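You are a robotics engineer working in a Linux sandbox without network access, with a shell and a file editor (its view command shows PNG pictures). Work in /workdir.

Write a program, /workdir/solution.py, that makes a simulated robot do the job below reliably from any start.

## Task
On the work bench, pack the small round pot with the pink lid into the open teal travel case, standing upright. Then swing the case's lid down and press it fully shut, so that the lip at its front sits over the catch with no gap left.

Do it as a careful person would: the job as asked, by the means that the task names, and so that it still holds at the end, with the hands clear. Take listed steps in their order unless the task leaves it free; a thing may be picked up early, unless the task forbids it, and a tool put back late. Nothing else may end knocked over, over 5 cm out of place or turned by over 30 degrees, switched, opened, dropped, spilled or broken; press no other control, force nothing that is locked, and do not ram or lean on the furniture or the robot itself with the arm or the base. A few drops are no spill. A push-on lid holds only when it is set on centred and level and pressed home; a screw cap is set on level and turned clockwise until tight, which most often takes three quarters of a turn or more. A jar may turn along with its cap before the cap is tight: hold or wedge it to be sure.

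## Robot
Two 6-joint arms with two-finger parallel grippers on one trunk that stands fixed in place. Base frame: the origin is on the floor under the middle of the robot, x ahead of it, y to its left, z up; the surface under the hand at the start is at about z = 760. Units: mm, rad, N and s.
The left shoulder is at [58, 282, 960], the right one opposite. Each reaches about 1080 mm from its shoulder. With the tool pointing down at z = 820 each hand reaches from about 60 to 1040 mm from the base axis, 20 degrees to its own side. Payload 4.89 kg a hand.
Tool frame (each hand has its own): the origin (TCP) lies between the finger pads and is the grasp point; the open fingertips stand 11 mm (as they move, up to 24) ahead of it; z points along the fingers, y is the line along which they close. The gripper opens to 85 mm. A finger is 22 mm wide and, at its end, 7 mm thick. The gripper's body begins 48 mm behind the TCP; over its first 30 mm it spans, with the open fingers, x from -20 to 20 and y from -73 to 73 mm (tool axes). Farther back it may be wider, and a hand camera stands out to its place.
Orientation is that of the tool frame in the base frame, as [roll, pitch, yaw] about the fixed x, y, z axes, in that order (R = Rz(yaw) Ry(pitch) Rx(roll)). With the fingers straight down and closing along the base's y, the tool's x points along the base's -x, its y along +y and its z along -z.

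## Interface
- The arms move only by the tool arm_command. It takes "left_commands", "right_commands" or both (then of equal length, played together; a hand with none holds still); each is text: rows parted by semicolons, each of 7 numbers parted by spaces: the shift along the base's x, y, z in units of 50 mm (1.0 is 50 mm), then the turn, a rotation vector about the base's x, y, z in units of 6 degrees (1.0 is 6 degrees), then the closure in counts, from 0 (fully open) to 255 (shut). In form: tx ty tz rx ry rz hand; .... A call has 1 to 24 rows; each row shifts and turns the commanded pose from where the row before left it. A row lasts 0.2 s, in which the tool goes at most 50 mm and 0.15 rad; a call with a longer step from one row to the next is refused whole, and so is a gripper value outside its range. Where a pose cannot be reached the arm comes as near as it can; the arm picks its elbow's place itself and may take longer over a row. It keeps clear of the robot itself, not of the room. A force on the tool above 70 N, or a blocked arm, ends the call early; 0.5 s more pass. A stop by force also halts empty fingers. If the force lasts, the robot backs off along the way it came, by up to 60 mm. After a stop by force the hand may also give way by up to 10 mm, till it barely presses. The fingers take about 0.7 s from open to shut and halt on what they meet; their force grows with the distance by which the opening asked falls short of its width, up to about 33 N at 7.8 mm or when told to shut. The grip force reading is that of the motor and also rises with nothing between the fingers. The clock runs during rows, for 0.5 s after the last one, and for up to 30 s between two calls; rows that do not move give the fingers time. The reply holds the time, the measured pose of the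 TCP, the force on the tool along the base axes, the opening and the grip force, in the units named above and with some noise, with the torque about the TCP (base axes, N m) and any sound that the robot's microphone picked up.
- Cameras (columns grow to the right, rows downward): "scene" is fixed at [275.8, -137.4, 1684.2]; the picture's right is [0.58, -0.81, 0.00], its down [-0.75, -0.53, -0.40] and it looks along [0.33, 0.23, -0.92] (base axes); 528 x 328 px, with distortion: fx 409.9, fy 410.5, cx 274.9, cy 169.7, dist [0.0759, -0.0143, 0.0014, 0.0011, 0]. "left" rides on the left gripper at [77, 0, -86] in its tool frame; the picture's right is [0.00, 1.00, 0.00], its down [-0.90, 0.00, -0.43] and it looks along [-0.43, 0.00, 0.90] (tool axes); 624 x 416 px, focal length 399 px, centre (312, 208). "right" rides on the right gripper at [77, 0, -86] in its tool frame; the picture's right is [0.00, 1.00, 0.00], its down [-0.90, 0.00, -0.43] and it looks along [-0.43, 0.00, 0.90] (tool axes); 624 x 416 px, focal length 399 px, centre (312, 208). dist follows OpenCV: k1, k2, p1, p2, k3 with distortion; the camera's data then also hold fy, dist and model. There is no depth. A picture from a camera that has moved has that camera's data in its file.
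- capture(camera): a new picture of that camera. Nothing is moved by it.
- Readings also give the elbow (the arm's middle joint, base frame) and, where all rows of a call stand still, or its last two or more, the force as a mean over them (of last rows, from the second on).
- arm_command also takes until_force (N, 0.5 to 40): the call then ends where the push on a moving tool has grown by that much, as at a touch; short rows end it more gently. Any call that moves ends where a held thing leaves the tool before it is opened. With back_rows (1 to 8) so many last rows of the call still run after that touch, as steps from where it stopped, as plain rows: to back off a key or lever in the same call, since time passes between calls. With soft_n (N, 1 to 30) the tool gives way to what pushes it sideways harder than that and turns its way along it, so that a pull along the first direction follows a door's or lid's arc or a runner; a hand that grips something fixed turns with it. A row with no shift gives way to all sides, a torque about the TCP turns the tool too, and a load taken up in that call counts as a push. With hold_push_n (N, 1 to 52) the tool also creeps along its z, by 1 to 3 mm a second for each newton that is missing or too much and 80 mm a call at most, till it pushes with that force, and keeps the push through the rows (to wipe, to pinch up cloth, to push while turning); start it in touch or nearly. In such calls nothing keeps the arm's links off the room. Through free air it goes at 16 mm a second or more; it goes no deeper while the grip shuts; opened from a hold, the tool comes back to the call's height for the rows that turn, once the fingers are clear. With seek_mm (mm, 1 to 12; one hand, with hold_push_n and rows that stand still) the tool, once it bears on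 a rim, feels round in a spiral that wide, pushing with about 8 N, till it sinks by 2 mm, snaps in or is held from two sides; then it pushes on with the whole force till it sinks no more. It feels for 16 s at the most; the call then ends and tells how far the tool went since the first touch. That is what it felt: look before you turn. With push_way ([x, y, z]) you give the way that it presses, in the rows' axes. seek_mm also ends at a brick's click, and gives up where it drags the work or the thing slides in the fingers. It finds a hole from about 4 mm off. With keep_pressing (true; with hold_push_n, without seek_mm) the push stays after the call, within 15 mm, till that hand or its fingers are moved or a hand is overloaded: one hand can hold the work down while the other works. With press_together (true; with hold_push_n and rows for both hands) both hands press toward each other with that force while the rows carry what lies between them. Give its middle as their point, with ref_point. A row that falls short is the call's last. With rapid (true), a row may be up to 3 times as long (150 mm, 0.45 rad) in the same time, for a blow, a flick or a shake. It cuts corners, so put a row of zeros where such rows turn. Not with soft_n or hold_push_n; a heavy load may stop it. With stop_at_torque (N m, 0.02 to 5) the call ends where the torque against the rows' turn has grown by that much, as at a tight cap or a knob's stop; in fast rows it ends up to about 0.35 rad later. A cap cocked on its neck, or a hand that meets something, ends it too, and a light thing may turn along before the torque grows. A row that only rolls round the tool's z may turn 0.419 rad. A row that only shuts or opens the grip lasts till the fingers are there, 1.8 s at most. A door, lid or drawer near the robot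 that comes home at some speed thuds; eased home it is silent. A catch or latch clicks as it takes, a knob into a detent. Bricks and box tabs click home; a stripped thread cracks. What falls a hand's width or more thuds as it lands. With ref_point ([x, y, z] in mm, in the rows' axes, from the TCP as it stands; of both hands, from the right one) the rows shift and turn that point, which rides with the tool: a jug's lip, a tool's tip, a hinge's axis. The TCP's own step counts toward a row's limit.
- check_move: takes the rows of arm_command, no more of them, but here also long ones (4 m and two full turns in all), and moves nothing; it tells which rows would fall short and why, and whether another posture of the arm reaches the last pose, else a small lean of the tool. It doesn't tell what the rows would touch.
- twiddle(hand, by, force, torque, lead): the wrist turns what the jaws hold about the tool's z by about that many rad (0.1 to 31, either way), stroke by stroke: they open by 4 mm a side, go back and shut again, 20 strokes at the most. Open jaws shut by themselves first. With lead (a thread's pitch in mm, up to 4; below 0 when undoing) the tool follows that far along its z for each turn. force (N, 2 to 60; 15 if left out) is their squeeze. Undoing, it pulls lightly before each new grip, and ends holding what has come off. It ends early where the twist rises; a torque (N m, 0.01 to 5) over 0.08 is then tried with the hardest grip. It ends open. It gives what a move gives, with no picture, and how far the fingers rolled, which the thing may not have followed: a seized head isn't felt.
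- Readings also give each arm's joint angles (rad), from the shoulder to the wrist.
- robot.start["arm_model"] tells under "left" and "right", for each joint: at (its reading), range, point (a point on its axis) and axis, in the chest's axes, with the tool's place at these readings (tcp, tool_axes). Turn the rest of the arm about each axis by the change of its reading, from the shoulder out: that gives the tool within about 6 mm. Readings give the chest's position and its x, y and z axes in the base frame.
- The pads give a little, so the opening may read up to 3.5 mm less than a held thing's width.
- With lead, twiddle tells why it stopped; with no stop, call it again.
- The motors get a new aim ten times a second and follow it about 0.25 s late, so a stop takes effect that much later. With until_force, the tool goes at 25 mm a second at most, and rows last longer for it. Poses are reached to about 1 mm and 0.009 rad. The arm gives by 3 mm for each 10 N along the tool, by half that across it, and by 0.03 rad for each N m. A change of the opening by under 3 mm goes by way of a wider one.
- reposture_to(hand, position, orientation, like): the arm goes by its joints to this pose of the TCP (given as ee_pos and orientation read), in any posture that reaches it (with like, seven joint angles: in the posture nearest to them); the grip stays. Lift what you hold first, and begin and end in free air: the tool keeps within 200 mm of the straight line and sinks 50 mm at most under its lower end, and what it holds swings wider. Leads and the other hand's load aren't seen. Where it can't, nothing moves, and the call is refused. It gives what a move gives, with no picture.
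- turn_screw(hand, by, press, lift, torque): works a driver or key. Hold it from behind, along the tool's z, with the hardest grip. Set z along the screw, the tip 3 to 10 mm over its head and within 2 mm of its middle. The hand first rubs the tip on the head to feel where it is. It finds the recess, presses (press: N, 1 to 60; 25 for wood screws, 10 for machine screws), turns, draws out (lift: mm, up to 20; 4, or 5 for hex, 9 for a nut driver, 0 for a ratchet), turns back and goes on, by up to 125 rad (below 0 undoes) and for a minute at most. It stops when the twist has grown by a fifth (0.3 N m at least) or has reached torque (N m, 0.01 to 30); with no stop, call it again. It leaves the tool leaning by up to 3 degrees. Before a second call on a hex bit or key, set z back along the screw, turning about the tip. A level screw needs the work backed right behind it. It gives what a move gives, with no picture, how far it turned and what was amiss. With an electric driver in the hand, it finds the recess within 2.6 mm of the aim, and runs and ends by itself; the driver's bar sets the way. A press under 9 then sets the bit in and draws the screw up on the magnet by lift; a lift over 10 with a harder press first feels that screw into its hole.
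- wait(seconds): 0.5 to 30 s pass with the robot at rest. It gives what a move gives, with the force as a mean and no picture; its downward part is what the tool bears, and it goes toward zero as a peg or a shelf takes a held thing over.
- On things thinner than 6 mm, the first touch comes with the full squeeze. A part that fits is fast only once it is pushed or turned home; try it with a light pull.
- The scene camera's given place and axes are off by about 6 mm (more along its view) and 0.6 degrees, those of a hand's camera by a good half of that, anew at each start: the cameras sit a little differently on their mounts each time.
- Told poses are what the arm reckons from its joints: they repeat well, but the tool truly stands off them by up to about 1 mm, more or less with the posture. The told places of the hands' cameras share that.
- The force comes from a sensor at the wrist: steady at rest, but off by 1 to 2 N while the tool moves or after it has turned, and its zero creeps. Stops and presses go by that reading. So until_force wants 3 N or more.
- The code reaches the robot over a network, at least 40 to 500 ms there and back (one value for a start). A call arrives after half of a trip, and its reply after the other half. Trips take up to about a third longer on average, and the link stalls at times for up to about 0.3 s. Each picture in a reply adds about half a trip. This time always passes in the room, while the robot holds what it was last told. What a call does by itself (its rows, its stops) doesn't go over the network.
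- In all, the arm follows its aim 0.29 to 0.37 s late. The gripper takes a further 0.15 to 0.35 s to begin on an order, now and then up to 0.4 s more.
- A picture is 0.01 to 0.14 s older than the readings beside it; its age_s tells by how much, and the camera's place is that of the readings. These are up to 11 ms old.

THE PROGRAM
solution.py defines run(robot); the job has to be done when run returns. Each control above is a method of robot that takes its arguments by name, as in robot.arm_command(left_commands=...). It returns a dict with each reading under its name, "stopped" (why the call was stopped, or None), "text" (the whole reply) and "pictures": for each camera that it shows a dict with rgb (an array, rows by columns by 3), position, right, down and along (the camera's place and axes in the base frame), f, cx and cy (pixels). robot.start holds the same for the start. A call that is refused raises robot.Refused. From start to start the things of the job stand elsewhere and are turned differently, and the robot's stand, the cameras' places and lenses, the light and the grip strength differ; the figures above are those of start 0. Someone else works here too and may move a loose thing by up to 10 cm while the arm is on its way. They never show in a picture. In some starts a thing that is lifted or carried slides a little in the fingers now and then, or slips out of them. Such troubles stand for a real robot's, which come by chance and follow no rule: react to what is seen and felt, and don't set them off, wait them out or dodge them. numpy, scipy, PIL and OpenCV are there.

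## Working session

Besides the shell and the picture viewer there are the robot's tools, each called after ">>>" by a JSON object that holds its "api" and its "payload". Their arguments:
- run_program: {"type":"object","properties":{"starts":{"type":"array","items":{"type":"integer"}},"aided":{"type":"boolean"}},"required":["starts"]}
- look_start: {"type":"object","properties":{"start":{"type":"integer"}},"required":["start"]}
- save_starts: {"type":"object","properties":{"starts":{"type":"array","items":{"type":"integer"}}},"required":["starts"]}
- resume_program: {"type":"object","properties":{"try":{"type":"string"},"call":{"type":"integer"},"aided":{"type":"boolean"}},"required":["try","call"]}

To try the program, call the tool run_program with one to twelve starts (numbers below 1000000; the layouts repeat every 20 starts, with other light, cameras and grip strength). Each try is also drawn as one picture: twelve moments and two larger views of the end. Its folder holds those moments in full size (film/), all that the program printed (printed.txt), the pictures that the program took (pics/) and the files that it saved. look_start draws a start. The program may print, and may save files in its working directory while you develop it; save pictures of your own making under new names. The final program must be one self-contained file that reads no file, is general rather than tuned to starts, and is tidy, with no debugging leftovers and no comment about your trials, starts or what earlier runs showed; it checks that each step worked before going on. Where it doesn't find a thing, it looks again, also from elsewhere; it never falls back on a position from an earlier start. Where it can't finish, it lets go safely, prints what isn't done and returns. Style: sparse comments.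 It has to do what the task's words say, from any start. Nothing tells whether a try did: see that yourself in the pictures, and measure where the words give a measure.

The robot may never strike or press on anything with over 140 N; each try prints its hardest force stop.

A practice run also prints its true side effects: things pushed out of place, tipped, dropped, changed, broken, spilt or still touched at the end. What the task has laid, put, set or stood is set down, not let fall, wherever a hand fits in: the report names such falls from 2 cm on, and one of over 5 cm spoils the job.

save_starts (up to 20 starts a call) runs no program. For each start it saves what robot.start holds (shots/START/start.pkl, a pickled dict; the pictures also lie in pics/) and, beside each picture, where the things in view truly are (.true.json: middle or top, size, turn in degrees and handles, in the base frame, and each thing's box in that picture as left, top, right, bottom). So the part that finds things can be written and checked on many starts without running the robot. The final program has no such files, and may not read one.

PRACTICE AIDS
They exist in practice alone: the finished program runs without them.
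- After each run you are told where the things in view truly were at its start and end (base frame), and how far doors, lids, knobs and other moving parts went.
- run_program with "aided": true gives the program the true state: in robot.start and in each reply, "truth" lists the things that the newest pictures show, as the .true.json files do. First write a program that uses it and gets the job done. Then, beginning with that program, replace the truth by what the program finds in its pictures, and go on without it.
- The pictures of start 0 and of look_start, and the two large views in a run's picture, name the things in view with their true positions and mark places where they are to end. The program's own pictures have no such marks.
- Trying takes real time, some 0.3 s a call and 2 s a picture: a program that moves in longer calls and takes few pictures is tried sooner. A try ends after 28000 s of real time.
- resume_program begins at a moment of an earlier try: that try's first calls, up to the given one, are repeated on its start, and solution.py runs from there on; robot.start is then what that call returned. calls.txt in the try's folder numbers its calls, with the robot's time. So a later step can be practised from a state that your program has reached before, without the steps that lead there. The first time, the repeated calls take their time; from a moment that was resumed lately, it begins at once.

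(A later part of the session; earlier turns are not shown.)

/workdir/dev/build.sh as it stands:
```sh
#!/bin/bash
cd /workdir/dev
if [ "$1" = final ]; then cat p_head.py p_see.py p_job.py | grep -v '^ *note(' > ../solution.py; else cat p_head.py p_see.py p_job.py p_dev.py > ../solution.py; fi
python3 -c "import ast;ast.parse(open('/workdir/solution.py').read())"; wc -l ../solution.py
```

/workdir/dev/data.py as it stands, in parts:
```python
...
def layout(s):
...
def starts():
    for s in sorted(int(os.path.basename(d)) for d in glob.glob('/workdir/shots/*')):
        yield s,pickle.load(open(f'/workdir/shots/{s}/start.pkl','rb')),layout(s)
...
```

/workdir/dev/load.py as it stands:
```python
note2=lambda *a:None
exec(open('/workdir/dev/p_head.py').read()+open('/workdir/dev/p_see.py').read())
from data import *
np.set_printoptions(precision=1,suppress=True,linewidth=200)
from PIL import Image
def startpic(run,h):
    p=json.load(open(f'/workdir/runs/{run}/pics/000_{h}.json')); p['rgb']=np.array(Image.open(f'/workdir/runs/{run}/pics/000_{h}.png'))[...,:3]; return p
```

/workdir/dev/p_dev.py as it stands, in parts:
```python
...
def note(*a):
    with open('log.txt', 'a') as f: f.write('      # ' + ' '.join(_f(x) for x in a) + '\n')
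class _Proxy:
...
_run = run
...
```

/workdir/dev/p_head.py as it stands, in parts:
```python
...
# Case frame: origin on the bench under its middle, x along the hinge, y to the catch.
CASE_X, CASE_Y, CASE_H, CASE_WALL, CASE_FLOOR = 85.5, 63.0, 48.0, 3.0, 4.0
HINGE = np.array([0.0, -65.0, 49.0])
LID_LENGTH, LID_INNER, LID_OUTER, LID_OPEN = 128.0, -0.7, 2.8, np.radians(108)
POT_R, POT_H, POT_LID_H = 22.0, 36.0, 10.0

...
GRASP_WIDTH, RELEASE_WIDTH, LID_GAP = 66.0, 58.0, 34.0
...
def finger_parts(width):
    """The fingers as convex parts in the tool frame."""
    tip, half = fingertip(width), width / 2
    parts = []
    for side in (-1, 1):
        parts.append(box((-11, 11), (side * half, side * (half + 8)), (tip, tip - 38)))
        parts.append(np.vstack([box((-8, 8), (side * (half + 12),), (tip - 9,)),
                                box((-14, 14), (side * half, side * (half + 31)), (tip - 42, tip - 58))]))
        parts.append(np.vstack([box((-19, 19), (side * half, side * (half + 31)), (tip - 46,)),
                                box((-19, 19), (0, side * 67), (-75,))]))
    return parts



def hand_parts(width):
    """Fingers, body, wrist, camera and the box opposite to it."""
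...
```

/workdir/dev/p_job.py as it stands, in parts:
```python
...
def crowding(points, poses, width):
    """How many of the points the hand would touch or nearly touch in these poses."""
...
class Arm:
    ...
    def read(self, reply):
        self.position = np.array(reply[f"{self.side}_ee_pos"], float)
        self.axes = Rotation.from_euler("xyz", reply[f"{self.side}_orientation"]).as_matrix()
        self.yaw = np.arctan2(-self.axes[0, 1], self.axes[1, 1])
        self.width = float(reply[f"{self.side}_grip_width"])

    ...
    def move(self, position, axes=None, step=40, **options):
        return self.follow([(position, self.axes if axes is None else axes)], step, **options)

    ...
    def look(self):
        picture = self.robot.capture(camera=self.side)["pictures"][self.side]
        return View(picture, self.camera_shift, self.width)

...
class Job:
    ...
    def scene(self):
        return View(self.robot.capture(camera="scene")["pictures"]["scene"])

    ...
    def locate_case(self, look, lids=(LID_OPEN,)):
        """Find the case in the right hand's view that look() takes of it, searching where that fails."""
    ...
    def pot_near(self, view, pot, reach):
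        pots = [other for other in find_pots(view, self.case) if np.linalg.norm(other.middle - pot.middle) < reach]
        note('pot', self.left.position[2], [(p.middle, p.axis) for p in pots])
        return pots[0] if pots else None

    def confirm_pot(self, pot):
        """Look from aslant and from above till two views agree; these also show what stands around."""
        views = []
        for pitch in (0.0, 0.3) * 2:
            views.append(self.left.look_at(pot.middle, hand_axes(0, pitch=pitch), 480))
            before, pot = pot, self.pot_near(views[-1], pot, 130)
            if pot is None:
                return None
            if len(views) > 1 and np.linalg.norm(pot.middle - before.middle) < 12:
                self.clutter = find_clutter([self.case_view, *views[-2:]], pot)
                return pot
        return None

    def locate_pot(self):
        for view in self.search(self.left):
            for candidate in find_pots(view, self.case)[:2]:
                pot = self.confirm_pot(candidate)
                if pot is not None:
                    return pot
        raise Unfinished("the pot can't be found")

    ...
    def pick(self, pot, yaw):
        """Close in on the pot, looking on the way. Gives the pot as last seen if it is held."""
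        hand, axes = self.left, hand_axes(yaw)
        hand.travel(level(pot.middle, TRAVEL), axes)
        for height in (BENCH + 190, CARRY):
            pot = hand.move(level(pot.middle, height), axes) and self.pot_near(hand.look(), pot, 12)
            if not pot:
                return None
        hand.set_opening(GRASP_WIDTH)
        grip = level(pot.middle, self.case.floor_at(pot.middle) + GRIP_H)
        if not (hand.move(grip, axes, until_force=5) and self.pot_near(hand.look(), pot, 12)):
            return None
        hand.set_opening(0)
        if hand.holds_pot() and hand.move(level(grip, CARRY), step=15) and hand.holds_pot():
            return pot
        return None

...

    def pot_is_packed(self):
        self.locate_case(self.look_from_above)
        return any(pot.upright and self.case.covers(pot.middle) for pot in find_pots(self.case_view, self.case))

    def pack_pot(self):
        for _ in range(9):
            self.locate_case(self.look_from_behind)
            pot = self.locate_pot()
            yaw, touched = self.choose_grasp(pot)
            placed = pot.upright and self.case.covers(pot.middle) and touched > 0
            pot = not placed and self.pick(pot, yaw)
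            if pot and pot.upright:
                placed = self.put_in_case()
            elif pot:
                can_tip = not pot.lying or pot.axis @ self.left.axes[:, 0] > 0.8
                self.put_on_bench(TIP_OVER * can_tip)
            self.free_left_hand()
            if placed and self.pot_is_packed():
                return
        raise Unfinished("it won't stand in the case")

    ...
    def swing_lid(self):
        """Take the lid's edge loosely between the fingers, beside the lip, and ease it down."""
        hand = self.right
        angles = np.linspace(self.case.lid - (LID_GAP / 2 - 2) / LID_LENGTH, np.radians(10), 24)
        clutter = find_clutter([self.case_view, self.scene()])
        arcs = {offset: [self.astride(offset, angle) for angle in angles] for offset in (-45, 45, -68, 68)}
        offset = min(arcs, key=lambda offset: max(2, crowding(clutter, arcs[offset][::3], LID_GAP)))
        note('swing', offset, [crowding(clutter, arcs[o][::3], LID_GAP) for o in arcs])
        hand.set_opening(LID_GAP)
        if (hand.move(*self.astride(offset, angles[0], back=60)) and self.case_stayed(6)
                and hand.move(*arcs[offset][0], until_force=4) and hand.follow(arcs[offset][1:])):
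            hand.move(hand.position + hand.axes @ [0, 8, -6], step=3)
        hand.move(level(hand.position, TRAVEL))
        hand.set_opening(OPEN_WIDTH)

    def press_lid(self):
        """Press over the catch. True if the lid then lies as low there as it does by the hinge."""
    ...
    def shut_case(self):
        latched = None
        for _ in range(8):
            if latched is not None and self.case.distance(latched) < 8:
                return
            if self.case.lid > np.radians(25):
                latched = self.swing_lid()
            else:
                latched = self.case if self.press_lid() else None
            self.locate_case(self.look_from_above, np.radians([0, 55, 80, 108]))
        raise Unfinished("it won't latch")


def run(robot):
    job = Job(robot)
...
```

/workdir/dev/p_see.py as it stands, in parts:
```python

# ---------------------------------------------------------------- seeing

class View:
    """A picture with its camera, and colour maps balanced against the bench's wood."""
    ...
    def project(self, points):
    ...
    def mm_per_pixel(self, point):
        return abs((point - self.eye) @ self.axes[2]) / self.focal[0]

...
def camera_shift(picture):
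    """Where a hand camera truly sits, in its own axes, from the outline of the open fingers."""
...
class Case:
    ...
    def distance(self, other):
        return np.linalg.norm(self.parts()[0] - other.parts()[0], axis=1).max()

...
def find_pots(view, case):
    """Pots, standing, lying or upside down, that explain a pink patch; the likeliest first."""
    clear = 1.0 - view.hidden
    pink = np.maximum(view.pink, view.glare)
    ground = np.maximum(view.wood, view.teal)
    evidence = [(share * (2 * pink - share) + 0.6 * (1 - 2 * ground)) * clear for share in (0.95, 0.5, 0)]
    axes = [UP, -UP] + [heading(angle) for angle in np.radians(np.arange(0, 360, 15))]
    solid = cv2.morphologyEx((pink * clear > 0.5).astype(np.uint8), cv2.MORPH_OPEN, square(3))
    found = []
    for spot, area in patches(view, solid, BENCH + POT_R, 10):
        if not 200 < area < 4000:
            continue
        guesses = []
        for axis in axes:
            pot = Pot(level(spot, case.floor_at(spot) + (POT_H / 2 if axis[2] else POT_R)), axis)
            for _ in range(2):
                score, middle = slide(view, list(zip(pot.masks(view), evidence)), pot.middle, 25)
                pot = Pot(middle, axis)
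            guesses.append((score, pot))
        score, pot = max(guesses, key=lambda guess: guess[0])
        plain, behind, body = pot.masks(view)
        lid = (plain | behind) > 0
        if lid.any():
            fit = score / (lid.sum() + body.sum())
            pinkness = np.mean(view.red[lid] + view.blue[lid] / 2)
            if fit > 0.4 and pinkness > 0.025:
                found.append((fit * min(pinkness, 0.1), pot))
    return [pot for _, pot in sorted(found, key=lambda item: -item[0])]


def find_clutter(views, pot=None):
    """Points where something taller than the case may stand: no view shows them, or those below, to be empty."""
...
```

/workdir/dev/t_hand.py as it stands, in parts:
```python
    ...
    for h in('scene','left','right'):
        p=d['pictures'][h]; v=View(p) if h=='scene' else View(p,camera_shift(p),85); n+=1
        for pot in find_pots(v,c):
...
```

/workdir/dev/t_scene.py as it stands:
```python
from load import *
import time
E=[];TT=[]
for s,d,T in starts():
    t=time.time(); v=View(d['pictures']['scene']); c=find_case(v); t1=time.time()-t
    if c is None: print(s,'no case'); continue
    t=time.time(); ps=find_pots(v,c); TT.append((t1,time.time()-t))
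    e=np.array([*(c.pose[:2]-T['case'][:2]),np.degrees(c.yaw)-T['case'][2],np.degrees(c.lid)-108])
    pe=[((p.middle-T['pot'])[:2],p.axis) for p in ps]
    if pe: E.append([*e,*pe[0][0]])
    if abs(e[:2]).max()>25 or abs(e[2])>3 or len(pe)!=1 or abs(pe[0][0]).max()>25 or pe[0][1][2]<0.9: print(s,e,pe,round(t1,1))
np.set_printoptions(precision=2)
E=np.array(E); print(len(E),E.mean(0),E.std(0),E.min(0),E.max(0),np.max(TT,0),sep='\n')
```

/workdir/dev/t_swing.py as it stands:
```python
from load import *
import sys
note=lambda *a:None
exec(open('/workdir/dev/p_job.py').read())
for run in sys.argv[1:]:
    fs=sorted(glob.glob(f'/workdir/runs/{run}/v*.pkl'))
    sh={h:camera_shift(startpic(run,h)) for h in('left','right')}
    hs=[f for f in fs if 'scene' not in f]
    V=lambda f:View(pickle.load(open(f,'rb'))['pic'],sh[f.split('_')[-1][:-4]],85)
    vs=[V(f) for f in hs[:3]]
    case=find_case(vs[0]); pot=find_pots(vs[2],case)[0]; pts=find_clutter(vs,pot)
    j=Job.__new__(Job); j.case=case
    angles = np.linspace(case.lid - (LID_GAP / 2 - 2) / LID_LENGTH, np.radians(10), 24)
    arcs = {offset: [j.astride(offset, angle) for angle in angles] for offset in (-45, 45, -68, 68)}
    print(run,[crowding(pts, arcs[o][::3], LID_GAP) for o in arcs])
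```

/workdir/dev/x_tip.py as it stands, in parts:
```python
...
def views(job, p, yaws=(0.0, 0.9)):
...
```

View /workdir/dev/m.png

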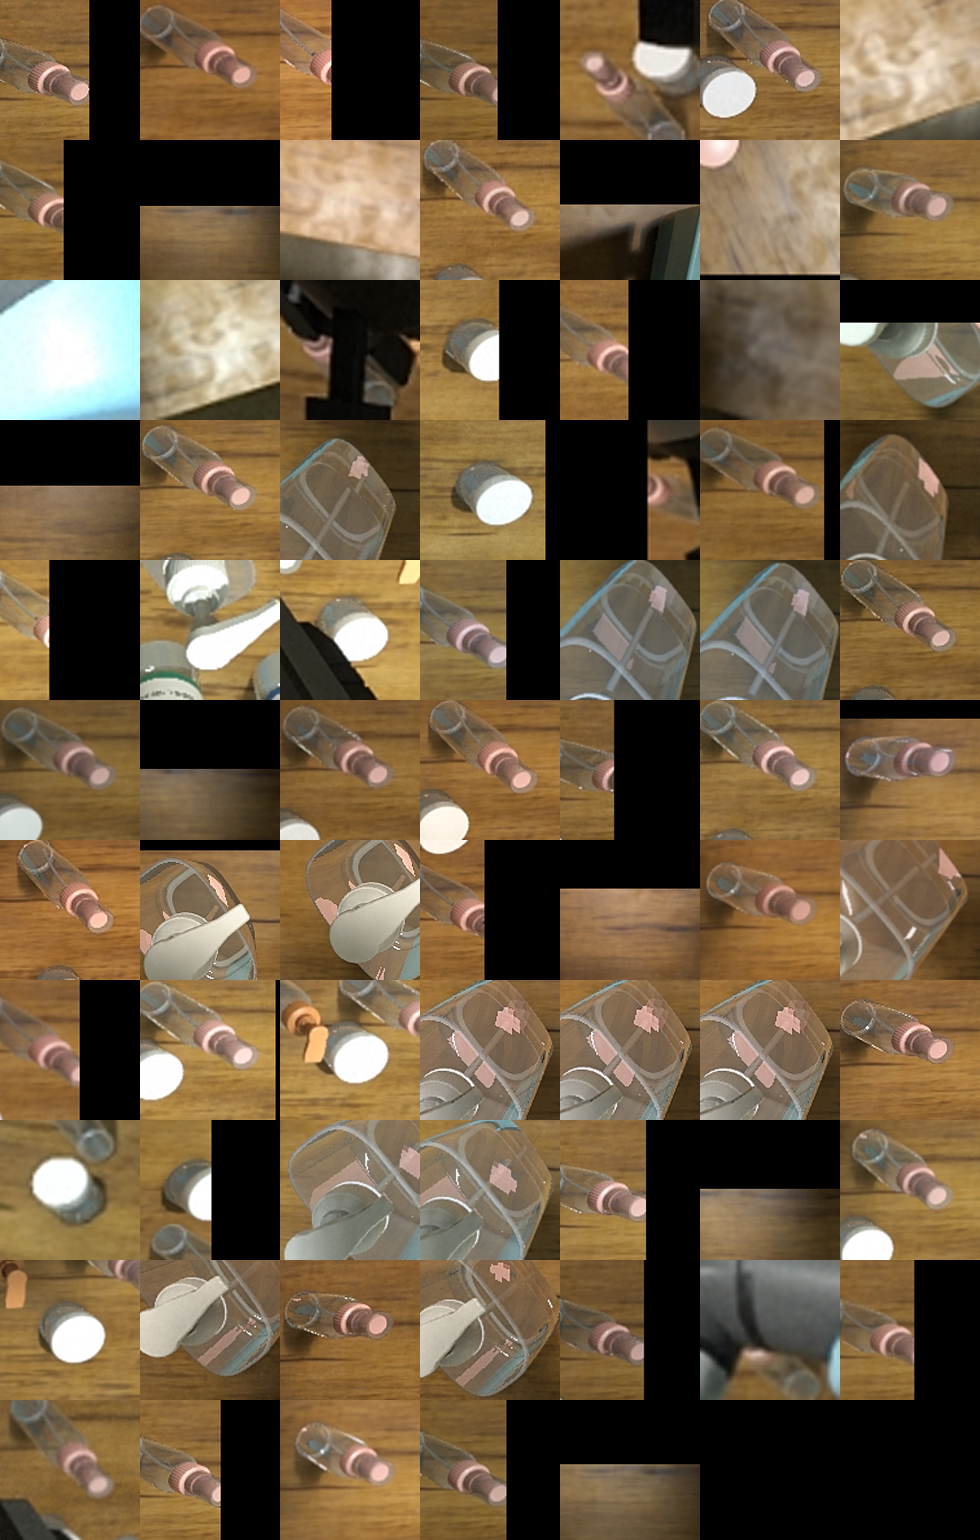

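```bash
cd /workdir/dev; cat > t_fp.py <<'E'
import load
from load import *
src=open('/workdir/dev/p_see.py').read()
src=src.replace("            if fit > 0.4 and pinkness > 0.025:","            pot.fit,pot.pinkness,pot.area=fit,pinkness,area; q=(view.red[lid] + view.blue[lid] / 2); pot.q=np.percentile(q,[25,50,75,90]); pot.pk=view.pink[lid].mean(); pot.rb=(np.median(view.red[lid]),np.median(view.blue[lid]))\n            if fit > 0.3:")
exec(src)
R=[]
for s,d,T in starts():
    c=Case(*T['case'][:2],np.radians(T['case'][2]),LID_OPEN)
    for h in('scene','left','right'):
        p=d['pictures'][h]; v=View(p) if h=='scene' else View(p,camera_shift(p),85)
        for k,pot in enumerate(find_pots(v,c)):
            e=(pot.middle-T['pot'])[:2]
            u=v.project(pot.middle).astype(int); r=int(60/v.mm_per_pixel(pot.middle))
            im=cv2.copyMakeBorder(np.asarray(p['rgb'],np.uint8),400,400,400,400,0)[u[1]+400-r:u[1]+400+r,u[0]+400-r:u[0]+400+r]
            R.append(dict(s=s,h=h,k=k,true=np.abs(e).max()<25,fit=pot.fit,pn=pot.pinkness,q=pot.q,pk=pot.pk,rb=pot.rb,up=pot.upright,mid=pot.middle,im=cv2.resize(im[...,::-1],(100,100)) if im.size else None))
pickle.dump(R,open('fp.pkl','wb'))
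E
python3 t_fp.py; python3 - <<'E'
import pickle,numpy as np
np.set_printoptions(precision=2,suppress=True,linewidth=200)
R=pickle.load(open('/workdir/dev/fp.pkl','rb'))
T=[r for r in R if r['true']]; F=[r for r in R if not r['true']]
print(len(T),len(F))
for key in('fit','pn','pk'):
    print(key,'true',np.percentile([r[key] for r in T],[0,2,5,10,50,100]),'false',np.percentile([r[key] for r in F],[50,75,90,95,100]))
print('lowest true')
for r in sorted(T,key=lambda r:r['pn'])[:12]: print(r['s'],r['h'],r['k'],r['up'],'fit %.2f pn %.3f pk %.2f'%(r['fit'],r['pn'],r['pk']),r['q'],np.array(r['rb']))
print('lowest fit true')
for r in sorted(T,key=lambda r:r['fit'])[:8]: print(r['s'],r['h'],r['k'],r['up'],'fit %.2f pn %.3f pk %.2f'%(r['fit'],r['pn'],r['pk']),r['q'],np.array(r['rb']))
print('false with high fit')
for r in sorted([r for r in F if r['pn']>0.02],key=lambda r:-r['fit'])[:30]: print(r['s'],r['h'],r['k'],r['up'],r['mid'].round(),'fit %.2f pn %.3f pk %.2f'%(r['fit'],r['pn'],r['pk']),r['q'],np.array(r['rb']))
E
```

```text
95 199
fit true [0.77 1.   1.11 1.15 1.32 1.59] false [0.67 0.78 0.93 0.99 1.31]
pn true [0.03 0.07 0.09 0.12 0.17 0.21] false [0.01 0.09 0.18 0.19 0.21]
pk true [0.28 0.54 0.6  0.78 0.95 0.99] false [0.01 0.53 0.89 0.94 0.97]
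lowest true
63 left 0 True fit 1.48 pn 0.028 pk 0.30 [-0.03  0.02  0.07  0.11] [ 0.07 -0.09]
77 right 0 True fit 1.11 pn 0.056 pk 0.28 [0.02 0.03 0.06 0.17] [ 0.07 -0.08]
44 scene 0 True fit 1.02 pn 0.077 pk 0.57 [0.06 0.08 0.1  0.12] [ 0.14 -0.09]
64 scene 0 True fit 1.20 pn 0.079 pk 0.58 [0.06 0.08 0.1  0.11] [ 0.14 -0.1 ]
10 scene 0 True fit 1.18 pn 0.082 pk 0.61 [0.07 0.08 0.09 0.1 ] [ 0.14 -0.11]
73 left 0 True fit 1.52 pn 0.092 pk 0.57 [0.03 0.09 0.15 0.19] [ 0.14 -0.09]
77 scene 0 True fit 1.06 pn 0.095 pk 0.69 [0.08 0.1  0.12 0.13] [ 0.15 -0.1 ]
46 scene 0 True fit 1.29 pn 0.098 pk 0.73 [0.08 0.1  0.12 0.13] [ 0.17 -0.11]
79 scene 0 True fit 1.18 pn 0.100 pk 0.77 [0.09 0.1  0.12 0.13] [ 0.15 -0.07]
67 scene 0 True fit 1.13 pn 0.121 pk 0.81 [0.11 0.13 0.15 0.16] [ 0.19 -0.1 ]
4 scene 0 True fit 1.16 pn 0.123 pk 0.85 [0.11 0.13 0.14 0.16] [ 0.19 -0.1 ]
70 scene 0 True fit 1.26 pn 0.131 pk 0.85 [0.12 0.14 0.16 0.17] [ 0.21 -0.12]
lowest fit true
47 right 0 True fit 0.77 pn 0.206 pk 0.98 [0.19 0.21 0.23 0.24] [ 0.29 -0.19]
75 scene 0 True fit 0.84 pn 0.156 pk 0.78 [0.15 0.17 0.18 0.19] [ 0.28 -0.21]
44 scene 0 True fit 1.02 pn 0.077 pk 0.57 [0.06 0.08 0.1  0.12] [ 0.14 -0.09]
77 scene 0 True fit 1.06 pn 0.095 pk 0.69 [0.08 0.1  0.12 0.13] [ 0.15 -0.1 ]
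41 scene 0 True fit 1.10 pn 0.171 pk 0.87 [0.16 0.18 0.19 0.2 ] [ 0.27 -0.17]
77 right 0 True fit 1.11 pn 0.056 pk 0.28 [0.02 0.03 0.06 0.17] [ 0.07 -0.08]
53 scene 0 True fit 1.13 pn 0.181 pk 0.90 [0.16 0.18 0.2  0.21] [ 0.28 -0.17]
67 scene 0 True fit 1.13 pn 0.121 pk 0.81 [0.11 0.13 0.15 0.16] [ 0.19 -0.1 ]
false with high fit
10 scene 1 True [551. 584. 778.] fit 1.31 pn 0.049 pk 0.36 [0.04 0.06 0.07 0.07] [ 0.09 -0.05]
41 left 1 False [658. 540. 782.] fit 1.25 pn 0.186 pk 0.85 [0.11 0.21 0.25 0.26] [ 0.31 -0.17]
2 left 1 False [657. 593. 782.] fit 1.23 pn 0.185 pk 0.85 [0.13 0.21 0.25 0.26] [ 0.29 -0.14]
51 left 0 False [633. 579. 782.] fit 1.22 pn 0.210 pk 0.88 [0.18 0.23 0.26 0.28] [ 0.3  -0.15]
40 scene 1 False [641. 582. 782.] fit 1.13 pn 0.185 pk 0.92 [0.17 0.19 0.21 0.22] [ 0.28 -0.16]
59 left 0 False [646. 538. 782.] fit 1.02 pn 0.204 pk 0.89 [0.18 0.22 0.25 0.27] [ 0.27 -0.11]
73 left 1 True [826. 310. 778.] fit 0.95 pn 0.022 pk 0.01 [0.02 0.03 0.03 0.03] [0.02 0.01]
66 left 0 True [569. 481. 778.] fit 0.94 pn 0.045 pk 0.17 [0.04 0.05 0.05 0.05] [ 0.06 -0.02]
68 left 2 True [702. 518. 778.] fit 0.91 pn 0.032 pk 0.10 [0.03 0.04 0.04 0.04] [ 0.05 -0.03]
5 left 1 False [647. 592. 782.] fit 0.91 pn 0.184 pk 0.77 [0.14 0.21 0.24 0.26] [ 0.29 -0.13]
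14 left 0 False [601. 160. 782.] fit 0.91 pn 0.154 pk 0.95 [0.15 0.17 0.17 0.18] [ 0.21 -0.09]
13 left 1 False [641. 639. 782.] fit 0.90 pn 0.206 pk 0.91 [0.19 0.22 0.24 0.26] [ 0.28 -0.13]
12 left 0 True [700. 563. 778.] fit 0.89 pn 0.033 pk 0.06 [0.03 0.04 0.04 0.04] [ 0.05 -0.02]
73 left 2 True [753. 542. 778.] fit 0.86 pn 0.023 pk 0.01 [0.02 0.03 0.03 0.03] [0.02 0.  ]
64 left 1 True [682. 467. 778.] fit 0.82 pn 0.028 pk 0.06 [0.03 0.03 0.03 0.04] [ 0.05 -0.03]
46 left 0 True [565. 473. 778.] fit 0.80 pn 0.023 pk 0.00 [0.02 0.02 0.03 0.03] [0.01 0.04]
69 left 0 False [634. 162. 782.] fit 0.80 pn 0.105 pk 0.76 [0.08 0.11 0.13 0.14] [ 0.17 -0.11]
10 scene 2 False [250. 223. 782.] fit 0.78 pn 0.036 pk 0.16 [0.03 0.04 0.04 0.04] [ 0.1  -0.14]
14 scene 1 False [268.  94. 778.] fit 0.78 pn 0.066 pk 0.45 [0.06 0.06 0.07 0.08] [ 0.13 -0.14]
41 left 2 False [827. 198. 782.] fit 0.77 pn 0.033 pk 0.10 [0.02 0.04 0.05 0.05] [ 0.05 -0.02]
10 left 0 False [656. 569. 782.] fit 0.77 pn 0.021 pk 0.02 [0.02 0.02 0.03 0.03] [ 0.04 -0.03]
45 left 2 False [649. 188. 782.] fit 0.76 pn 0.073 pk 0.52 [0.03 0.08 0.12 0.13] [ 0.15 -0.13]
18 left 1 True [699. 484. 778.] fit 0.75 pn 0.027 pk 0.11 [0.02 0.03 0.04 0.04] [ 0.06 -0.06]
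67 left 0 False [669. 147. 782.] fit 0.75 pn 0.106 pk 0.72 [0.09 0.12 0.13 0.14] [ 0.2  -0.15]
15 scene 1 False [429. 158. 782.] fit 0.75 pn 0.021 pk 0.01 [0.02 0.02 0.03 0.03] [ 0.11 -0.18]
45 left 3 False [646. 186. 782.] fit 0.74 pn 0.073 pk 0.52 [0.03 0.08 0.12 0.12] [ 0.15 -0.13]
65 left 1 False [653. 192. 782.] fit 0.74 pn 0.082 pk 0.54 [0.03 0.07 0.14 0.15] [ 0.15 -0.1 ]
65 left 0 False [652. 191. 782.] fit 0.74 pn 0.082 pk 0.55 [0.03 0.07 0.14 0.15] [ 0.15 -0.1 ]
7 scene 1 False [275. 159. 782.] fit 0.74 pn 0.031 pk 0.09 [0.02 0.03 0.04 0.04] [ 0.1  -0.15]
65 left 2 False [652. 191. 782.] fit 0.73 pn 0.082 pk 0.54 [0.03 0.07 0.14 0.15] [ 0.15 -0.1 ]
```

```bash
cd /workdir/dev; ls ../runs; ls ../runs/011_start119 | head -40; cat t_pot2.py 2>/dev/null | head -40; ls
```

```text
002_start8
003_start8
004_start8
005_start20
005_start21
005_start22
005_start23
005_start24
005_start25
005_start26
005_start27
006_start20
009_start100
010_start101
010_start102
010_start103
010_start104
010_start105
010_start106
010_start107
010_start108
010_start109
010_start110
011_start111
011_start112
011_start113
011_start114
011_start115
011_start116
011_start117
011_start118
011_start119
012_start100
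013_start120
014_start120
015_start136
015_start140
calls.txt
film
film.png
log.txt
pics
printed.txt
solution.py
v001_scene.pkl
v003_right.pkl
v004_scene.pkl
v008_left.pkl
v010_left.pkl
v012_left.pkl
v014_left.pkl
v017_left.pkl
v020_right.pkl
v022_right.pkl
v024_right.pkl
v030_left.pkl
v033_right.pkl
v036_right.pkl
v043_right.pkl
from load import *
import re,collections
G=collections.defaultdict(list); B=[]
def rec(kind,name,v,case,m):
    ps=find_pot(v,case); good=[p for p in ps if np.linalg.norm((p.middle-m)[:2])<35]
    if not good: print('miss',name,kind)
    else:
        p=max(good,key=lambda p:p.q[0]); G[kind].append([*(p.middle-m)[:2],100*p.upright,*(100*np.array(p.q[:3])),100*max(p.q[4][1:])])
    for p in ps:
        if p not in good and p.q[0]>0.35 and p.q[2]>0.0: B.append((name,kind,p.middle.round().tolist(),np.round(p.q[:4],2).tolist()))
for s,d,T in starts():
    rec('scene',s,View(d['pictures']['scene']),Case(*T['case'][:2],np.radians(T['case'][2]),LID_OPEN),T['pot'])
for r in sorted(glob.glob('/workdir/runs/01[01]_*')):
    run=os.path.basename(r); T=layout(int(run.split('start')[1])); sh=camera_shift(startpic(run,'left')); case=Case(*T['case'][:2],np.radians(T['case'][2]),LID_OPEN)
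    fs=sorted(glob.glob(r+'/v*left.pkl'))
    for f,k in zip(fs,['1080','950','850',None,'788','placed']):
        if not k: continue
        d=pickle.load(open(f,'rb')); m=T['pot'] if k!='placed' else np.array(d['rest']['left_ee_pos'])
        rec(k,run,View(d['pic'],sh,d['rest']['left_grip_width']),case,m)
for k in G:
    a=np.array(G[k]); print(k,len(a),'min',a.min(0).round(),'max',a.max(0).round())
print(len(B)); [print(b) for b in sorted(B,key=lambda b:-b[3][2])[:12]]
aided1.py
brief.sh
build.sh
col.py
data.py
fing.py
fp.pkl
hands_left.png
hands_right.png
lib0.py
load.py
m.png
mont.py
p_dev.py
p_head.py
p_job.py
p_job_v1.py
p_see.py
p_see_v1.py
scenes0.png
scenes1.png
summ.py
t_clut.py
t_dim.py
t_fp.py
t_hand.py
t_map.py
t_ov.py
t_pot.py
t_pot2.py
t_scene.py
t_swing.py
t_wood.py
x_lip.py
x_tip.py
```

```bash
cd /workdir/dev; cat > t_fp2.py <<'E'
from load import *
import collections
src=open('/workdir/dev/p_see.py').read()
src=src.replace("            if fit > 0.4 and pinkness > 0.025:","            pot.fit,pot.pinkness,pot.area=fit,pinkness,area; q=(view.red[lid] + view.blue[lid] / 2); pot.q=np.percentile(q,[25,50,75,90])\n            if fit > 0.3:")
exec(src)
G=collections.defaultdict(list); B=[]
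def rec(kind,name,v,case,m):
    ps=find_pots(v,case); good=[p for p in ps if np.linalg.norm((p.middle-m)[:2])<25]
    if not good: print('miss',name,kind)
    else:
        p=good[0]; G[kind].append([*(p.middle-m)[:2],100*p.upright,100*p.fit,100*p.pinkness,100*p.q[3]])
    for p in ps:
        if p not in good and p.q[3]>0.04 and p.fit>0.4: B.append((name,kind,p.middle.round().tolist(),p.upright,round(p.fit,2),round(p.q[3],2)))
for r in sorted(glob.glob('/workdir/runs/01[01]_*')):
    run=os.path.basename(r); T=layout(int(run.split('start')[1])); sh=camera_shift(startpic(run,'left')); case=Case(*T['case'][:2],np.radians(T['case'][2]),LID_OPEN)
    fs=sorted(glob.glob(r+'/v*left.pkl'))
    for f,k in zip(fs,['1080','950','850',None,'788','placed']):
        if not k: continue
        d=pickle.load(open(f,'rb')); m=T['pot'] if k!='placed' else np.array(d['rest']['left_ee_pos'])
        rec(k,run,View(d['pic'],sh,d['rest']['left_grip_width']),case,m)
for k in G:
    a=np.array(G[k]); print(k,len(a),'min',a.min(0).round(),'max',a.max(0).round())
print(len(B)); [print(b) for b in sorted(B,key=lambda b:-b[4])[:14]]
E
python3 t_fp2.py; python3 t_swing.py 015_start136 015_start140
```

```text
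1080 19 min [ -1.  -2. 100. 133.  18.  20.] max [  2.   2. 100. 150.  21.  23.]
950 19 min [ -1.  -1. 100. 130.  18.  20.] max [  2.   1. 100. 138.  20.  23.]
850 19 min [ -2.  -1. 100. 118.  18.  20.] max [  1.   1. 100. 127.  20.  23.]
788 19 min [ -3.  -1. 100. 101.  16.  20.] max [ -0.   2. 100. 120.  20.  25.]
placed 19 min [ -1.  -2. 100. 126.  16.  20.] max [  2.   2. 100. 137.  20.  24.]
1
('011_start114', '1080', [762.0, 272.0, 782.0], np.False_, np.float64(0.81), np.float64(0.04))
015_start136 [0, 0, 0, 0]
015_start140 [0, 0, 0, 0]
```

```bash
cd /workdir/dev; cat > t_fp3.py <<'E'
from load import *
src=open('/workdir/dev/p_see.py').read()
src=src.replace("            if fit > 0.4 and pinkness > 0.025:","            pot.fit,pot.pinkness,pot.area=fit,pinkness,area; q=(view.red[lid] + view.blue[lid] / 2); pot.q=np.percentile(q,[25,50,75,90])\n            if fit > 0.3:")
exec(src)
run='012_start100'; T=layout(100); case=Case(*T['case'][:2],np.radians(T['case'][2]),LID_OPEN)
sh={h:camera_shift(startpic(run,h)) for h in('left','right')}
for f,pic,t,rest in views(run+'/v*.pkl'):
    h=f.split('_')[-1]
    v=View(pic) if h=='scene' else View(pic,sh[h],rest.get(h+'_grip_width',85))
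    ps=find_pots(v,case)
    print(f[13:],t.get('pot'),t.get('tilt'),'|',*[f"{p.middle.round()} {p.axis[2]:.0f} fit {p.fit:.2f} pn {p.pinkness:.2f} q {p.q[3]:.2f};" for p in ps if p.q[3]>0.04])
E
python3 t_fp3.py
```

```text
Traceback (most recent call last):
  File "/workdir/dev/t_fp3.py", line 6, in <module>
    sh={h:camera_shift(startpic(run,h)) for h in('left','right')}
                       ~~~~~~~~^^^^^^^
  File "/workdir/dev/load.py", line 7, in startpic
    p=json.load(open(f'/workdir/runs/{run}/pics/000_{h}.json')); p['rgb']=np.array(Image.open(f'/workdir/runs/{run}/pics/000_{h}.png'))[...,:3]; return p
                ~~~~^^^^^^^^^^^^^^^^^^^^^^^^^^^^^^^^^^^^^^^^^^
FileNotFoundError: [Errno 2] No such file or directory: '/workdir/runs/012_start100/pics/000_left.json'
```

```bash
cd /workdir/dev; sed -i "s/startpic(run,h)/startpic('009_start100',h)/" t_fp3.py; python3 t_fp3.py | cut -c1-230; cat x_tip.py
```

```text
v008_left [425. 170. 800.] 89 | [425. 169. 782.] 0 fit 0.74 pn 0.18 q 0.24;
v010_left [425. 170. 800.] 89 | [425. 170. 782.] 0 fit 0.76 pn 0.19 q 0.24;
v012_left [425. 170. 800.] 89 | [425. 171. 782.] 0 fit 0.69 pn 0.18 q 0.25;
v014_left [425. 170. 800.] 89 | [426. 168. 782.] 0 fit 0.65 pn 0.13 q 0.23;
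v016_left [425. 170. 800.] 89 | [426. 169. 782.] 0 fit 0.58 pn 0.11 q 0.23;
v018_left [425. 170. 800.] 89 | [426. 169. 782.] 0 fit 0.54 pn 0.09 q 0.22;
v019_scene [425. 170. 800.] 89 |
v023_left [425. 170. 800.] 89 | [426. 182. 782.] 0 fit 0.42 pn 0.04 q 0.17;
v033_left [424. 186. 798.] 180 | [424. 184. 778.] -1 fit 0.71 pn 0.07 q 0.13;
v035_left [424. 186. 798.] 180 | [425. 185. 778.] -1 fit 0.71 pn 0.08 q 0.13;
v037_left [424. 186. 798.] 180 | [425. 186. 778.] -1 fit 0.64 pn 0.08 q 0.14;
v039_left [424. 186. 798.] 180 | [423. 184. 778.] -1 fit 0.70 pn 0.07 q 0.12;
v041_left [424. 186. 798.] 180 | [425. 185. 778.] -1 fit 0.63 pn 0.07 q 0.12;
v043_left [424. 186. 798.] 180 | [425. 186. 778.] -1 fit 0.63 pn 0.08 q 0.14;
v044_scene [424. 186. 798.] 180 | [427. 183. 778.] -1 fit 0.57 pn 0.06 q 0.11;
v048_left [424. 186. 798.] 180 | [424. 186. 778.] -1 fit 0.61 pn 0.09 q 0.20;
v058_left [612. -10. 802.] 180 | [611. -10. 782.] -1 fit 0.95 pn 0.12 q 0.19;
v060_left [612. -10. 802.] 180 | [611. -11. 782.] -1 fit 0.82 pn 0.11 q 0.18;
v062_left [612. -10. 802.] 180 | [612. -11. 782.] -1 fit 0.55 pn 0.05 q 0.10;
v064_left [612. -10. 802.] 180 | [609. -10. 782.] 1 fit 0.95 pn 0.11 q 0.20;
v066_left [612. -10. 802.] 180 | [612. -11. 782.] -1 fit 0.86 pn 0.12 q 0.19;
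v068_left [612. -10. 802.] 180 | [613. -11. 782.] -1 fit 0.55 pn 0.05 q 0.10;
v069_right [612. -10. 802.] 180 |
v073_left [612. -10. 802.] 180 |
v087_left [476. -26. 800.] 89 | [478. -25. 782.] 0 fit 0.77 pn 0.15 q 0.22;
v089_left [476. -26. 800.] 89 | [478. -25. 782.] 0 fit 0.77 pn 0.15 q 0.21;
v091_left [476. -26. 800.] 89 | [478. -25. 782.] 0 fit 0.73 pn 0.18 q 0.23;
v095_left [476. -26. 800.] 89 | [474. -27. 778.] -1 fit 0.40 pn -0.02 q 0.22;
v105_left [577. -21. 804.] 88 | [575. -20. 786.] 0 fit 0.63 pn 0.15 q 0.22;
v107_left [577. -21. 804.] 88 | [577. -20. 786.] 0 fit 0.67 pn 0.14 q 0.23;
v109_left [577. -21. 804.] 88 | [576. -20. 786.] 0 fit 0.53 pn 0.06 q 0.20;
v111_left [577. -21. 804.] 88 | [575. -22. 786.] 0 fit 0.67 pn 0.16 q 0.22;
v113_left [577. -21. 804.] 88 | [575. -22. 786.] 0 fit 0.71 pn 0.15 q 0.22;
v115_left [577. -21. 804.] 88 | [576. -21. 786.] 0 fit 0.56 pn 0.07 q 0.20;
v116_right [577. -21. 804.] 88 |
v120_left [577. -21. 804.] 88 | [576. -19. 786.] 0 fit 0.69 pn 0.09 q 0.21;
v131_left [421. 174. 796.] 0 | [419. 172. 778.] 1 fit 1.39 pn 0.20 q 0.22;
v133_left [421. 174. 796.] 0 | [420. 173. 778.] 1 fit 1.31 pn 0.20 q 0.23;
v135_left [421. 174. 796.] 0 | [419. 174. 778.] 1 fit 1.20 pn 0.20 q 0.23;


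def tpot(job):
    r = job.robot.capture(camera='left'); T = {x['name']: x for x in r['truth']}
    if 'pink-lidded travel pot' not in T or 'pink pot lid' not in T: note('names', list(T)); 
    a, b = np.array(T['pink-lidded travel pot']['centre']), np.array(T['pink pot lid']['centre'])
    ax = (b - a) / np.linalg.norm(b - a); note('TRUTH', a, b, T['pink pot lid'])
    return Pot(b - 13 * ax, ax)

def tipped(yaw, b): return hand_axes(yaw) @ turn([0, 1, 0], b)

def views(job, p, yaws=(0.0, 0.9)):
    h = job.left
    h.set_opening(OPEN_WIDTH)
    for yaw in yaws:
        h.move(level(p, 1080), hand_axes(yaw)); h.look()
        h.move(level(p, 950)); pot = tpot(job); p = pot.middle
        h.move(level(p, 855)); h.look()
    return pot

def grab(job, pot, yaw):
    h = job.left
    h.move(level(pot.middle, 900), hand_axes(yaw)); h.set_opening(62)
    h.move(level(pot.middle, pot.middle[2] + 7), until_force=5); h.look(); h.set_opening(0)
    h.move(level(h.position, 853), step=15)

def put(job, spot, axes):
    h = job.left
    h.move(level(spot, 853), axes, step=25)
    h.move(level(spot, 780), step=3, until_force=4)
    h.set_opening(62); h.move(h.position + UP * 80)
    h.move(level(spot, 950), DOWN)

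def run(robot):
    job = Job.__new__(Job); job.robot = robot
    for s in ('left', 'right'):
        a = Arm.__new__(Arm); a.robot, a.side, a.closure, a.camera_shift = robot, s, 255 * (s == 'left'), np.zeros(3); a.read(robot.start); setattr(job, s, a)
    h = job.left; spot = np.array([420, 170, 0.]); case = np.array([591, -20, 0.])
    T = tipped(np.pi / 2, 1.08); note('axes', T[:, 0], T[:, 2])
    put(job, spot, T); pot = views(job, spot); job.scene()
    yaw = lambda v: np.arctan2(-v[1], -v[0])
    grab(job, pot, yaw(-pot.axis)); put(job, spot, T); pot = views(job, spot); job.scene()
    grab(job, pot, 0); put(job, case + [20, 10, 0], hand_axes(-np.pi / 2)); pot = views(job, case, (-1.57, -0.6)); job.right.look()
    grab(job, pot, -np.pi / 2); put(job, spot, T); pot = views(job, spot, (0,))
    grab(job, pot, yaw(pot.axis)); put(job, case + [-15, 0, 0], hand_axes(-np.pi / 2 + 0.3)); pot = views(job, case, (-1.57, -0.6)); job.right.look()
    grab(job, pot, yaw(pot.axis)); put(job, spot, T); pot = views(job, spot, (0,))
```

```bash
cd /workdir/dev; cp p_job.py p_job_v2.py; cp p_see.py p_see_v2.py; python3 - <<'E'
def sub(f,a,b):
    s=open(f).read(); assert s.count(a)==1,(f,a,s.count(a)); open(f,'w').write(s.replace(a,b))
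sub('p_head.py','CASE_X, CASE_Y, CASE_H, CASE_WALL, CASE_FLOOR = 85.5, 63.0, 48.0, 3.0, 4.0','CASE_X, CASE_Y, CASE_H, CASE_FLOOR = 85.5, 63.0, 48.0, 4.0')
sub('p_head.py','    return parts\n\n\n\ndef','    return parts\n\n\ndef')
sub('p_see.py','\n# ---------------------------------------------------------------- seeing','\n\n# ---------------------------------------------------------------- seeing')
sub('p_see.py','''        lid = (plain | behind) > 0
        if lid.any():
            fit = score / (lid.sum() + body.sum())
            pinkness = np.mean(view.red[lid] + view.blue[lid] / 2)
            if fit > 0.4 and pinkness > 0.025:
                found.append((fit * min(pinkness, 0.1), pot))
''','''        lid = (plain | behind) > 0
        fit = score / max(lid.sum() + body.sum(), 1)
        if fit > 0.4 and lid.any() and np.percentile(view.red[lid] + view.blue[lid] / 2, 90) > 0.085:
            found.append((fit, pot))
''')
sub('p_job.py','''            if len(views) > 1 and np.linalg.norm(pot.middle - before.middle) < 12:''','''            if len(views) > 1 and np.linalg.norm(pot.middle - before.middle) < 12 and pot.axis @ before.axis > 0.8:''')
sub('p_job.py','find_pots(view, self.case)[:2]','find_pots(view, self.case)[:3]')
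sub('p_job.py','''        if not (hand.move(grip, axes, until_force=5) and self.pot_near(hand.look(), pot, 12)):
            return None
''','''        if not hand.move(grip, axes, until_force=5) or (pot.upright and not self.pot_near(hand.look(), pot, 12)):
            return None
''')
sub('p_job.py','''        clutter = find_clutter([self.case_view, self.scene()])
''','')
sub('p_job.py','crowding(clutter, arcs[offset][::3], LID_GAP)))','crowding(self.clutter, arcs[offset][::3], LID_GAP)))')
sub('p_job.py','[crowding(clutter, arcs[o]','[crowding(self.clutter, arcs[o]')
sub('p_job.py','''    def pot_is_packed(self):
        self.locate_case(self.look_from_above)
        return''','''    def pot_is_packed(self):
        return''')
sub('p_job.py','''            if placed and self.pot_is_packed():
                return
''','''            if placed:
                self.locate_case(self.look_from_above)
                if self.pot_is_packed():
                    return
''')
sub('p_job.py','''        latched = None
        for _ in range(8):
            if latched is not None and self.case.distance(latched) < 8:
                return
            if self.case.lid > np.radians(25):
                latched = self.swing_lid()
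            else:
                latched = self.case if self.press_lid() else None
            self.locate_case(self.look_from_above, np.radians([0, 55, 80, 108]))
        raise''','''        for _ in range(8):
            if self.case.lid > np.radians(100) and not self.pot_is_packed():
                self.pack_pot()
            before, latched = self.case, False
            if self.case.lid > LID_LOW:
                self.swing_lid()
            else:
                latched = self.press_lid()
            self.locate_case(self.look_from_above, np.radians([0, 55, 80, 108]))
            if latched and self.case.lid < LID_LOW and self.case.distance(before) < 8:
                return
        raise''')
sub('p_head.py','''LID_LENGTH, LID_INNER, LID_OUTER, LID_OPEN = 128.0, -0.7, 2.8, np.radians(108)
''','''LID_LENGTH, LID_INNER, LID_OUTER = 128.0, -0.7, 2.8
LID_OPEN, LID_LOW = np.radians(108), np.radians(25)
''')
E
python3 t_scene.py; ./build.sh
```

```text
4 [6.4 7.8 0.4 1.3] [(array([5.9, 9.9]), array([0., 0., 1.])), (array([265.2, 413.8]), array([-0.3,  1. ,  0. ]))] 0.2
11 [ 0.5 -0.2 -0.2  1.1] [(array([ 2.8, -0.3]), array([0., 0., 1.])), (array([216.8, 387.1]), array([0.5, 0.9, 0. ]))] 0.2
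40 [11.2  3.6  0.5  2. ] [(array([10. ,  2.8]), array([0., 0., 1.])), (array([110.3, 432.4]), array([ 0.7, -0.7,  0. ]))] 0.2
73 [  6.7 -19.2   0.7   1.3] [(array([  6.3, -19.7]), array([0., 0., 1.])), (array([177.9, 395.6]), array([-0.3,  1. ,  0. ]))] 0.5
60
[-1.08 -0.11  0.31  1.08 -0.35  0.3 ]
[6.76 7.4  0.48 0.82 6.93 7.98]
[-15.81 -19.21  -0.53  -0.73 -13.77 -19.73]
[14.66 19.69  1.7   2.83 18.93 22.83]
[0.53 0.68]
807 ../solution.py
```

```bash
cd /workdir/dev; python3 - <<'E'
from load import *
for s,d,T in starts():
    if s<20 or s in(40,41,42): print(s,d['left_ee_pos'],d['right_ee_pos'],'case',T['case'],'pot',T['pot'][:2], 'pump',[np.array(v.get('centre',v.get('top')))[:2].tolist() for k,v in T['all'].items() if k=='large white pump top'])
E
```

```text
0 [598.8, 278.3, 1106.1] [511.6, -229.5, 1084.1] case [591. -20.   0.] pot [531. 150.] pump [[635.0, 205.0]]
1 [531.3, 177.7, 1177.0] [657.7, -458.8, 1099.9] case [ 540. -119.    0.] pot [480.  51.] pump [[635.0, 155.0]]
2 [513.9, 223.9, 1093.8] [616.6, -237.9, 1107.1] case [499. -50.  10.] pot [450. 150.] pump [[635.0, 205.0]]
3 [594.0, 299.1, 1119.0] [540.2, -149.7, 1103.6] case [540. -10.   0.] pot [480. 160.] pump [[635.0, 255.0]]
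4 [516.1, 219.2, 1139.6] [643.5, -409.9, 1075.6] case [469. -70.   0.] pot [409. 100.] pump [[635.0, 155.0]]
5 [555.1, 254.1, 1096.7] [525.6, -194.3, 1162.3] case [544. -38.  10.] pot [480. 183.] pump [[635.0, 205.0]]
6 [598.9, 165.6, 1068.2] [577.5, -366.9, 1132.3] case [342. -93.  -8.] pot [295. 100.] pump [[635.0, 155.0]]
7 [499.4, 253.9, 1162.9] [541.0, -148.1, 1085.9] case [540.  20.   0.] pot [480. 190.] pump [[635.0, 205.0]]
8 [527.4, 190.6, 1115.3] [497.6, -257.3, 1106.1] case [495. -20.   0.] pot [435. 150.] pump [[635.0, 205.0]]
9 [601.8, 334.2, 1096.2] [533.8, -170.8, 1072.1] case [460. -20.   0.] pot [400. 150.] pump [[585.0, 205.0]]
10 [503.3, 246.8, 1137.3] [547.4, -118.3, 1149.5] case [450.  30.   0.] pot [390. 200.] pump [[585.0, 255.0]]
11 [493.6, 265.4, 1111.8] [649.1, -218.3, 1073.9] case [496. -20.   0.] pot [436. 150.] pump [[635.0, 205.0]]
12 [536.1, 163.7, 1150.2] [647.5, -295.1, 1068.1] case [510. -65.  -9.] pot [430. 186.] pump [[585.0, 205.0]]
13 [509.8, 232.9, 1167.2] [516.1, -219.0, 1161.6] case [540.   2.   0.] pot [480. 172.] pump [[635.0, 255.0]]
14 [668.6, 273.5, 1075.8] [603.2, -292.1, 1092.5] case [490. -53.   0.] pot [430. 117.] pump [[585.0, 205.0]]
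15 [515.2, 220.2, 1170.5] [536.3, -161.4, 1110.9] case [590.  19.   0.] pot [530. 189.] pump [[685.0, 205.0]]
16 [544.8, 133.0, 1113.2] [546.0, -293.9, 1143.3] case [504. -58.  -3.] pot [463. 100.] pump [[585.0, 155.0]]
17 [570.1, 300.7, 1088.9] [535.7, -166.8, 1158.2] case [540.  21.   0.] pot [480. 191.] pump [[635.0, 205.0]]
18 [531.7, 177.0, 1073.1] [618.3, -320.0, 1117.9] case [490. -55.   0.] pot [430. 115.] pump [[585.0, 205.0]]
19 [528.9, 185.0, 1068.1] [499.2, -254.0, 1134.0] case [377. -52.  -8.] pot [298. 100.] pump [[635.0, 155.0]]
40 [566.5, 259.2, 1122.6] [510.7, -229.8, 1135.9] case [591. -20.   0.] pot [531. 150.] pump [[635.0, 205.0]]
41 [463.2, 103.7, 1162.9] [626.9, -494.1, 1074.0] case [ 540. -119.    0.] pot [480.  51.] pump [[635.0, 155.0]]
42 [526.1, 192.5, 1108.2] [521.8, -204.7, 1083.2] case [499. -50.  10.] pot [450. 150.] pump [[635.0, 205.0]]
```

```bash
cd /workdir/dev; cat > p_fault.py <<'E'


class _Faulty:
    """Practice only: stages drops, and fakes moved things by shifting the early pictures."""
    def __init__(s, r):
        s.r, s.start, s.Refused = r, r.start, r.Refused
        s.plan = dict(FAULTS.get(tuple(r.start['left_ee_pos'][:2]), {})); s.carry = 0; s.caps = 0
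        note('FAULT PLAN', s.plan)
    def __getattr__(s, name): return getattr(s.r, name)
    def capture(s, **kw):
        l = s.r.capture(**kw); s.caps += 1
        if 'shift' in s.plan:
            first, last, v = s.plan['shift']
            if first <= s.caps <= last:
                p = l['pictures'][kw['camera']]; p['position'] = np.array(p['position'], float) + [*v, 0]; note('FAKE SHIFT', s.caps)
        return l
    def arm_command(s, **kw):
        rows = kw.get('left_commands', '').split(';')
        if rows[0].endswith(' 255') and not rows[0].startswith('0 0 0 0 0 0'):
            s.carry += 1
            if s.carry in s.plan:
                share, kick = s.plan[s.carry]; k = int(round(share * len(rows))); note('STAGED DROP', s.carry, k, len(rows))
                if k: s.r.arm_command(left_commands=';'.join(rows[:k]))
                if kick:
                    t = ' '.join(str(x) for x in kick)
                    b = ' '.join(str(-x) for x in kick)
                    s.r.arm_command(left_commands=';'.join([t + ' 255'] * 5))
                    s.r.arm_command(left_commands='0 0 0 0 0 0 60')
                    s.r.arm_command(left_commands=';'.join(['0 0 0.4 0 0 0 60'] + [b + ' 60'] * 5))
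                else:
                    s.r.arm_command(left_commands='0 0 0 0 0 0 90')
                l = s.r.arm_command(left_commands='0 0 0 0 0 0 255'); l['stopped'] = 'the held thing left the tool'
                return l
        return s.r.arm_command(**kw)
def run(robot): _run(_Faulty(_Proxy(robot)))
E
cat > fault.py <<'E'
import sys,pickle
plan=eval(sys.argv[1])
F={tuple(pickle.load(open(f'/workdir/shots/{s}/start.pkl','rb'))['left_ee_pos'][:2]):p for s,p in plan.items()}
src=''.join(open('/workdir/dev/'+f).read() for f in('p_head.py','p_see.py','p_job.py','p_dev.py'))+f'\nFAULTS={F!r}\n'+open('/workdir/dev/p_fault.py').read()
open('/workdir/solution.py','w').write(src)
E
python3 fault.py "{40:{1:(1,None)}, 42:{2:(1,None)}, 43:{3:(1,None)}, 46:{1:(1,(0,0,0,2*0.7,0,0))}, 47:{'shift':(1,6,(-60,50))}, 48:{'shift':(1,9,(-25,0))}}"; tail -5 ../solution.py; grep FAULTS= ../solution.py; cat brief.sh
```

```text
                    s.r.arm_command(left_commands='0 0 0 0 0 0 90')
                l = s.r.arm_command(left_commands='0 0 0 0 0 0 255'); l['stopped'] = 'the held thing left the tool'
                return l
        return s.r.arm_command(**kw)
def run(robot): _run(_Faulty(_Proxy(robot)))
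FAULTS={(566.5, 259.2): {1: (1, None)}, (526.1, 192.5): {2: (1, None)}, (589.7, 299.8): {3: (1, None)}, (546.5, 125.4): {1: (1, (0, 0, 0, 1.4, 0, 0))}, (506.0, 241.2): {'shift': (1, 6, (-60, 50))}, (564.4, 286.3): {'shift': (1, 9, (-25, 0))}}
for d in "$@"; do f=$d/log.txt; echo "${d##*start}: $(grep '# pot' $f | sed 's/.*# pot \([0-9]*\)[.0]* (*\(\[[^]]*\]\).*/\1\2/; s/, 778.0//' | sed -n '1p;$p' | tr '\n' ' ') $(grep '# touch' $f | awk '{print $NF}' | tr '\n' ' ') $(grep 'uf4 STOP' $f | cut -c1-34) $(grep -c HEARD $f)"; done
```

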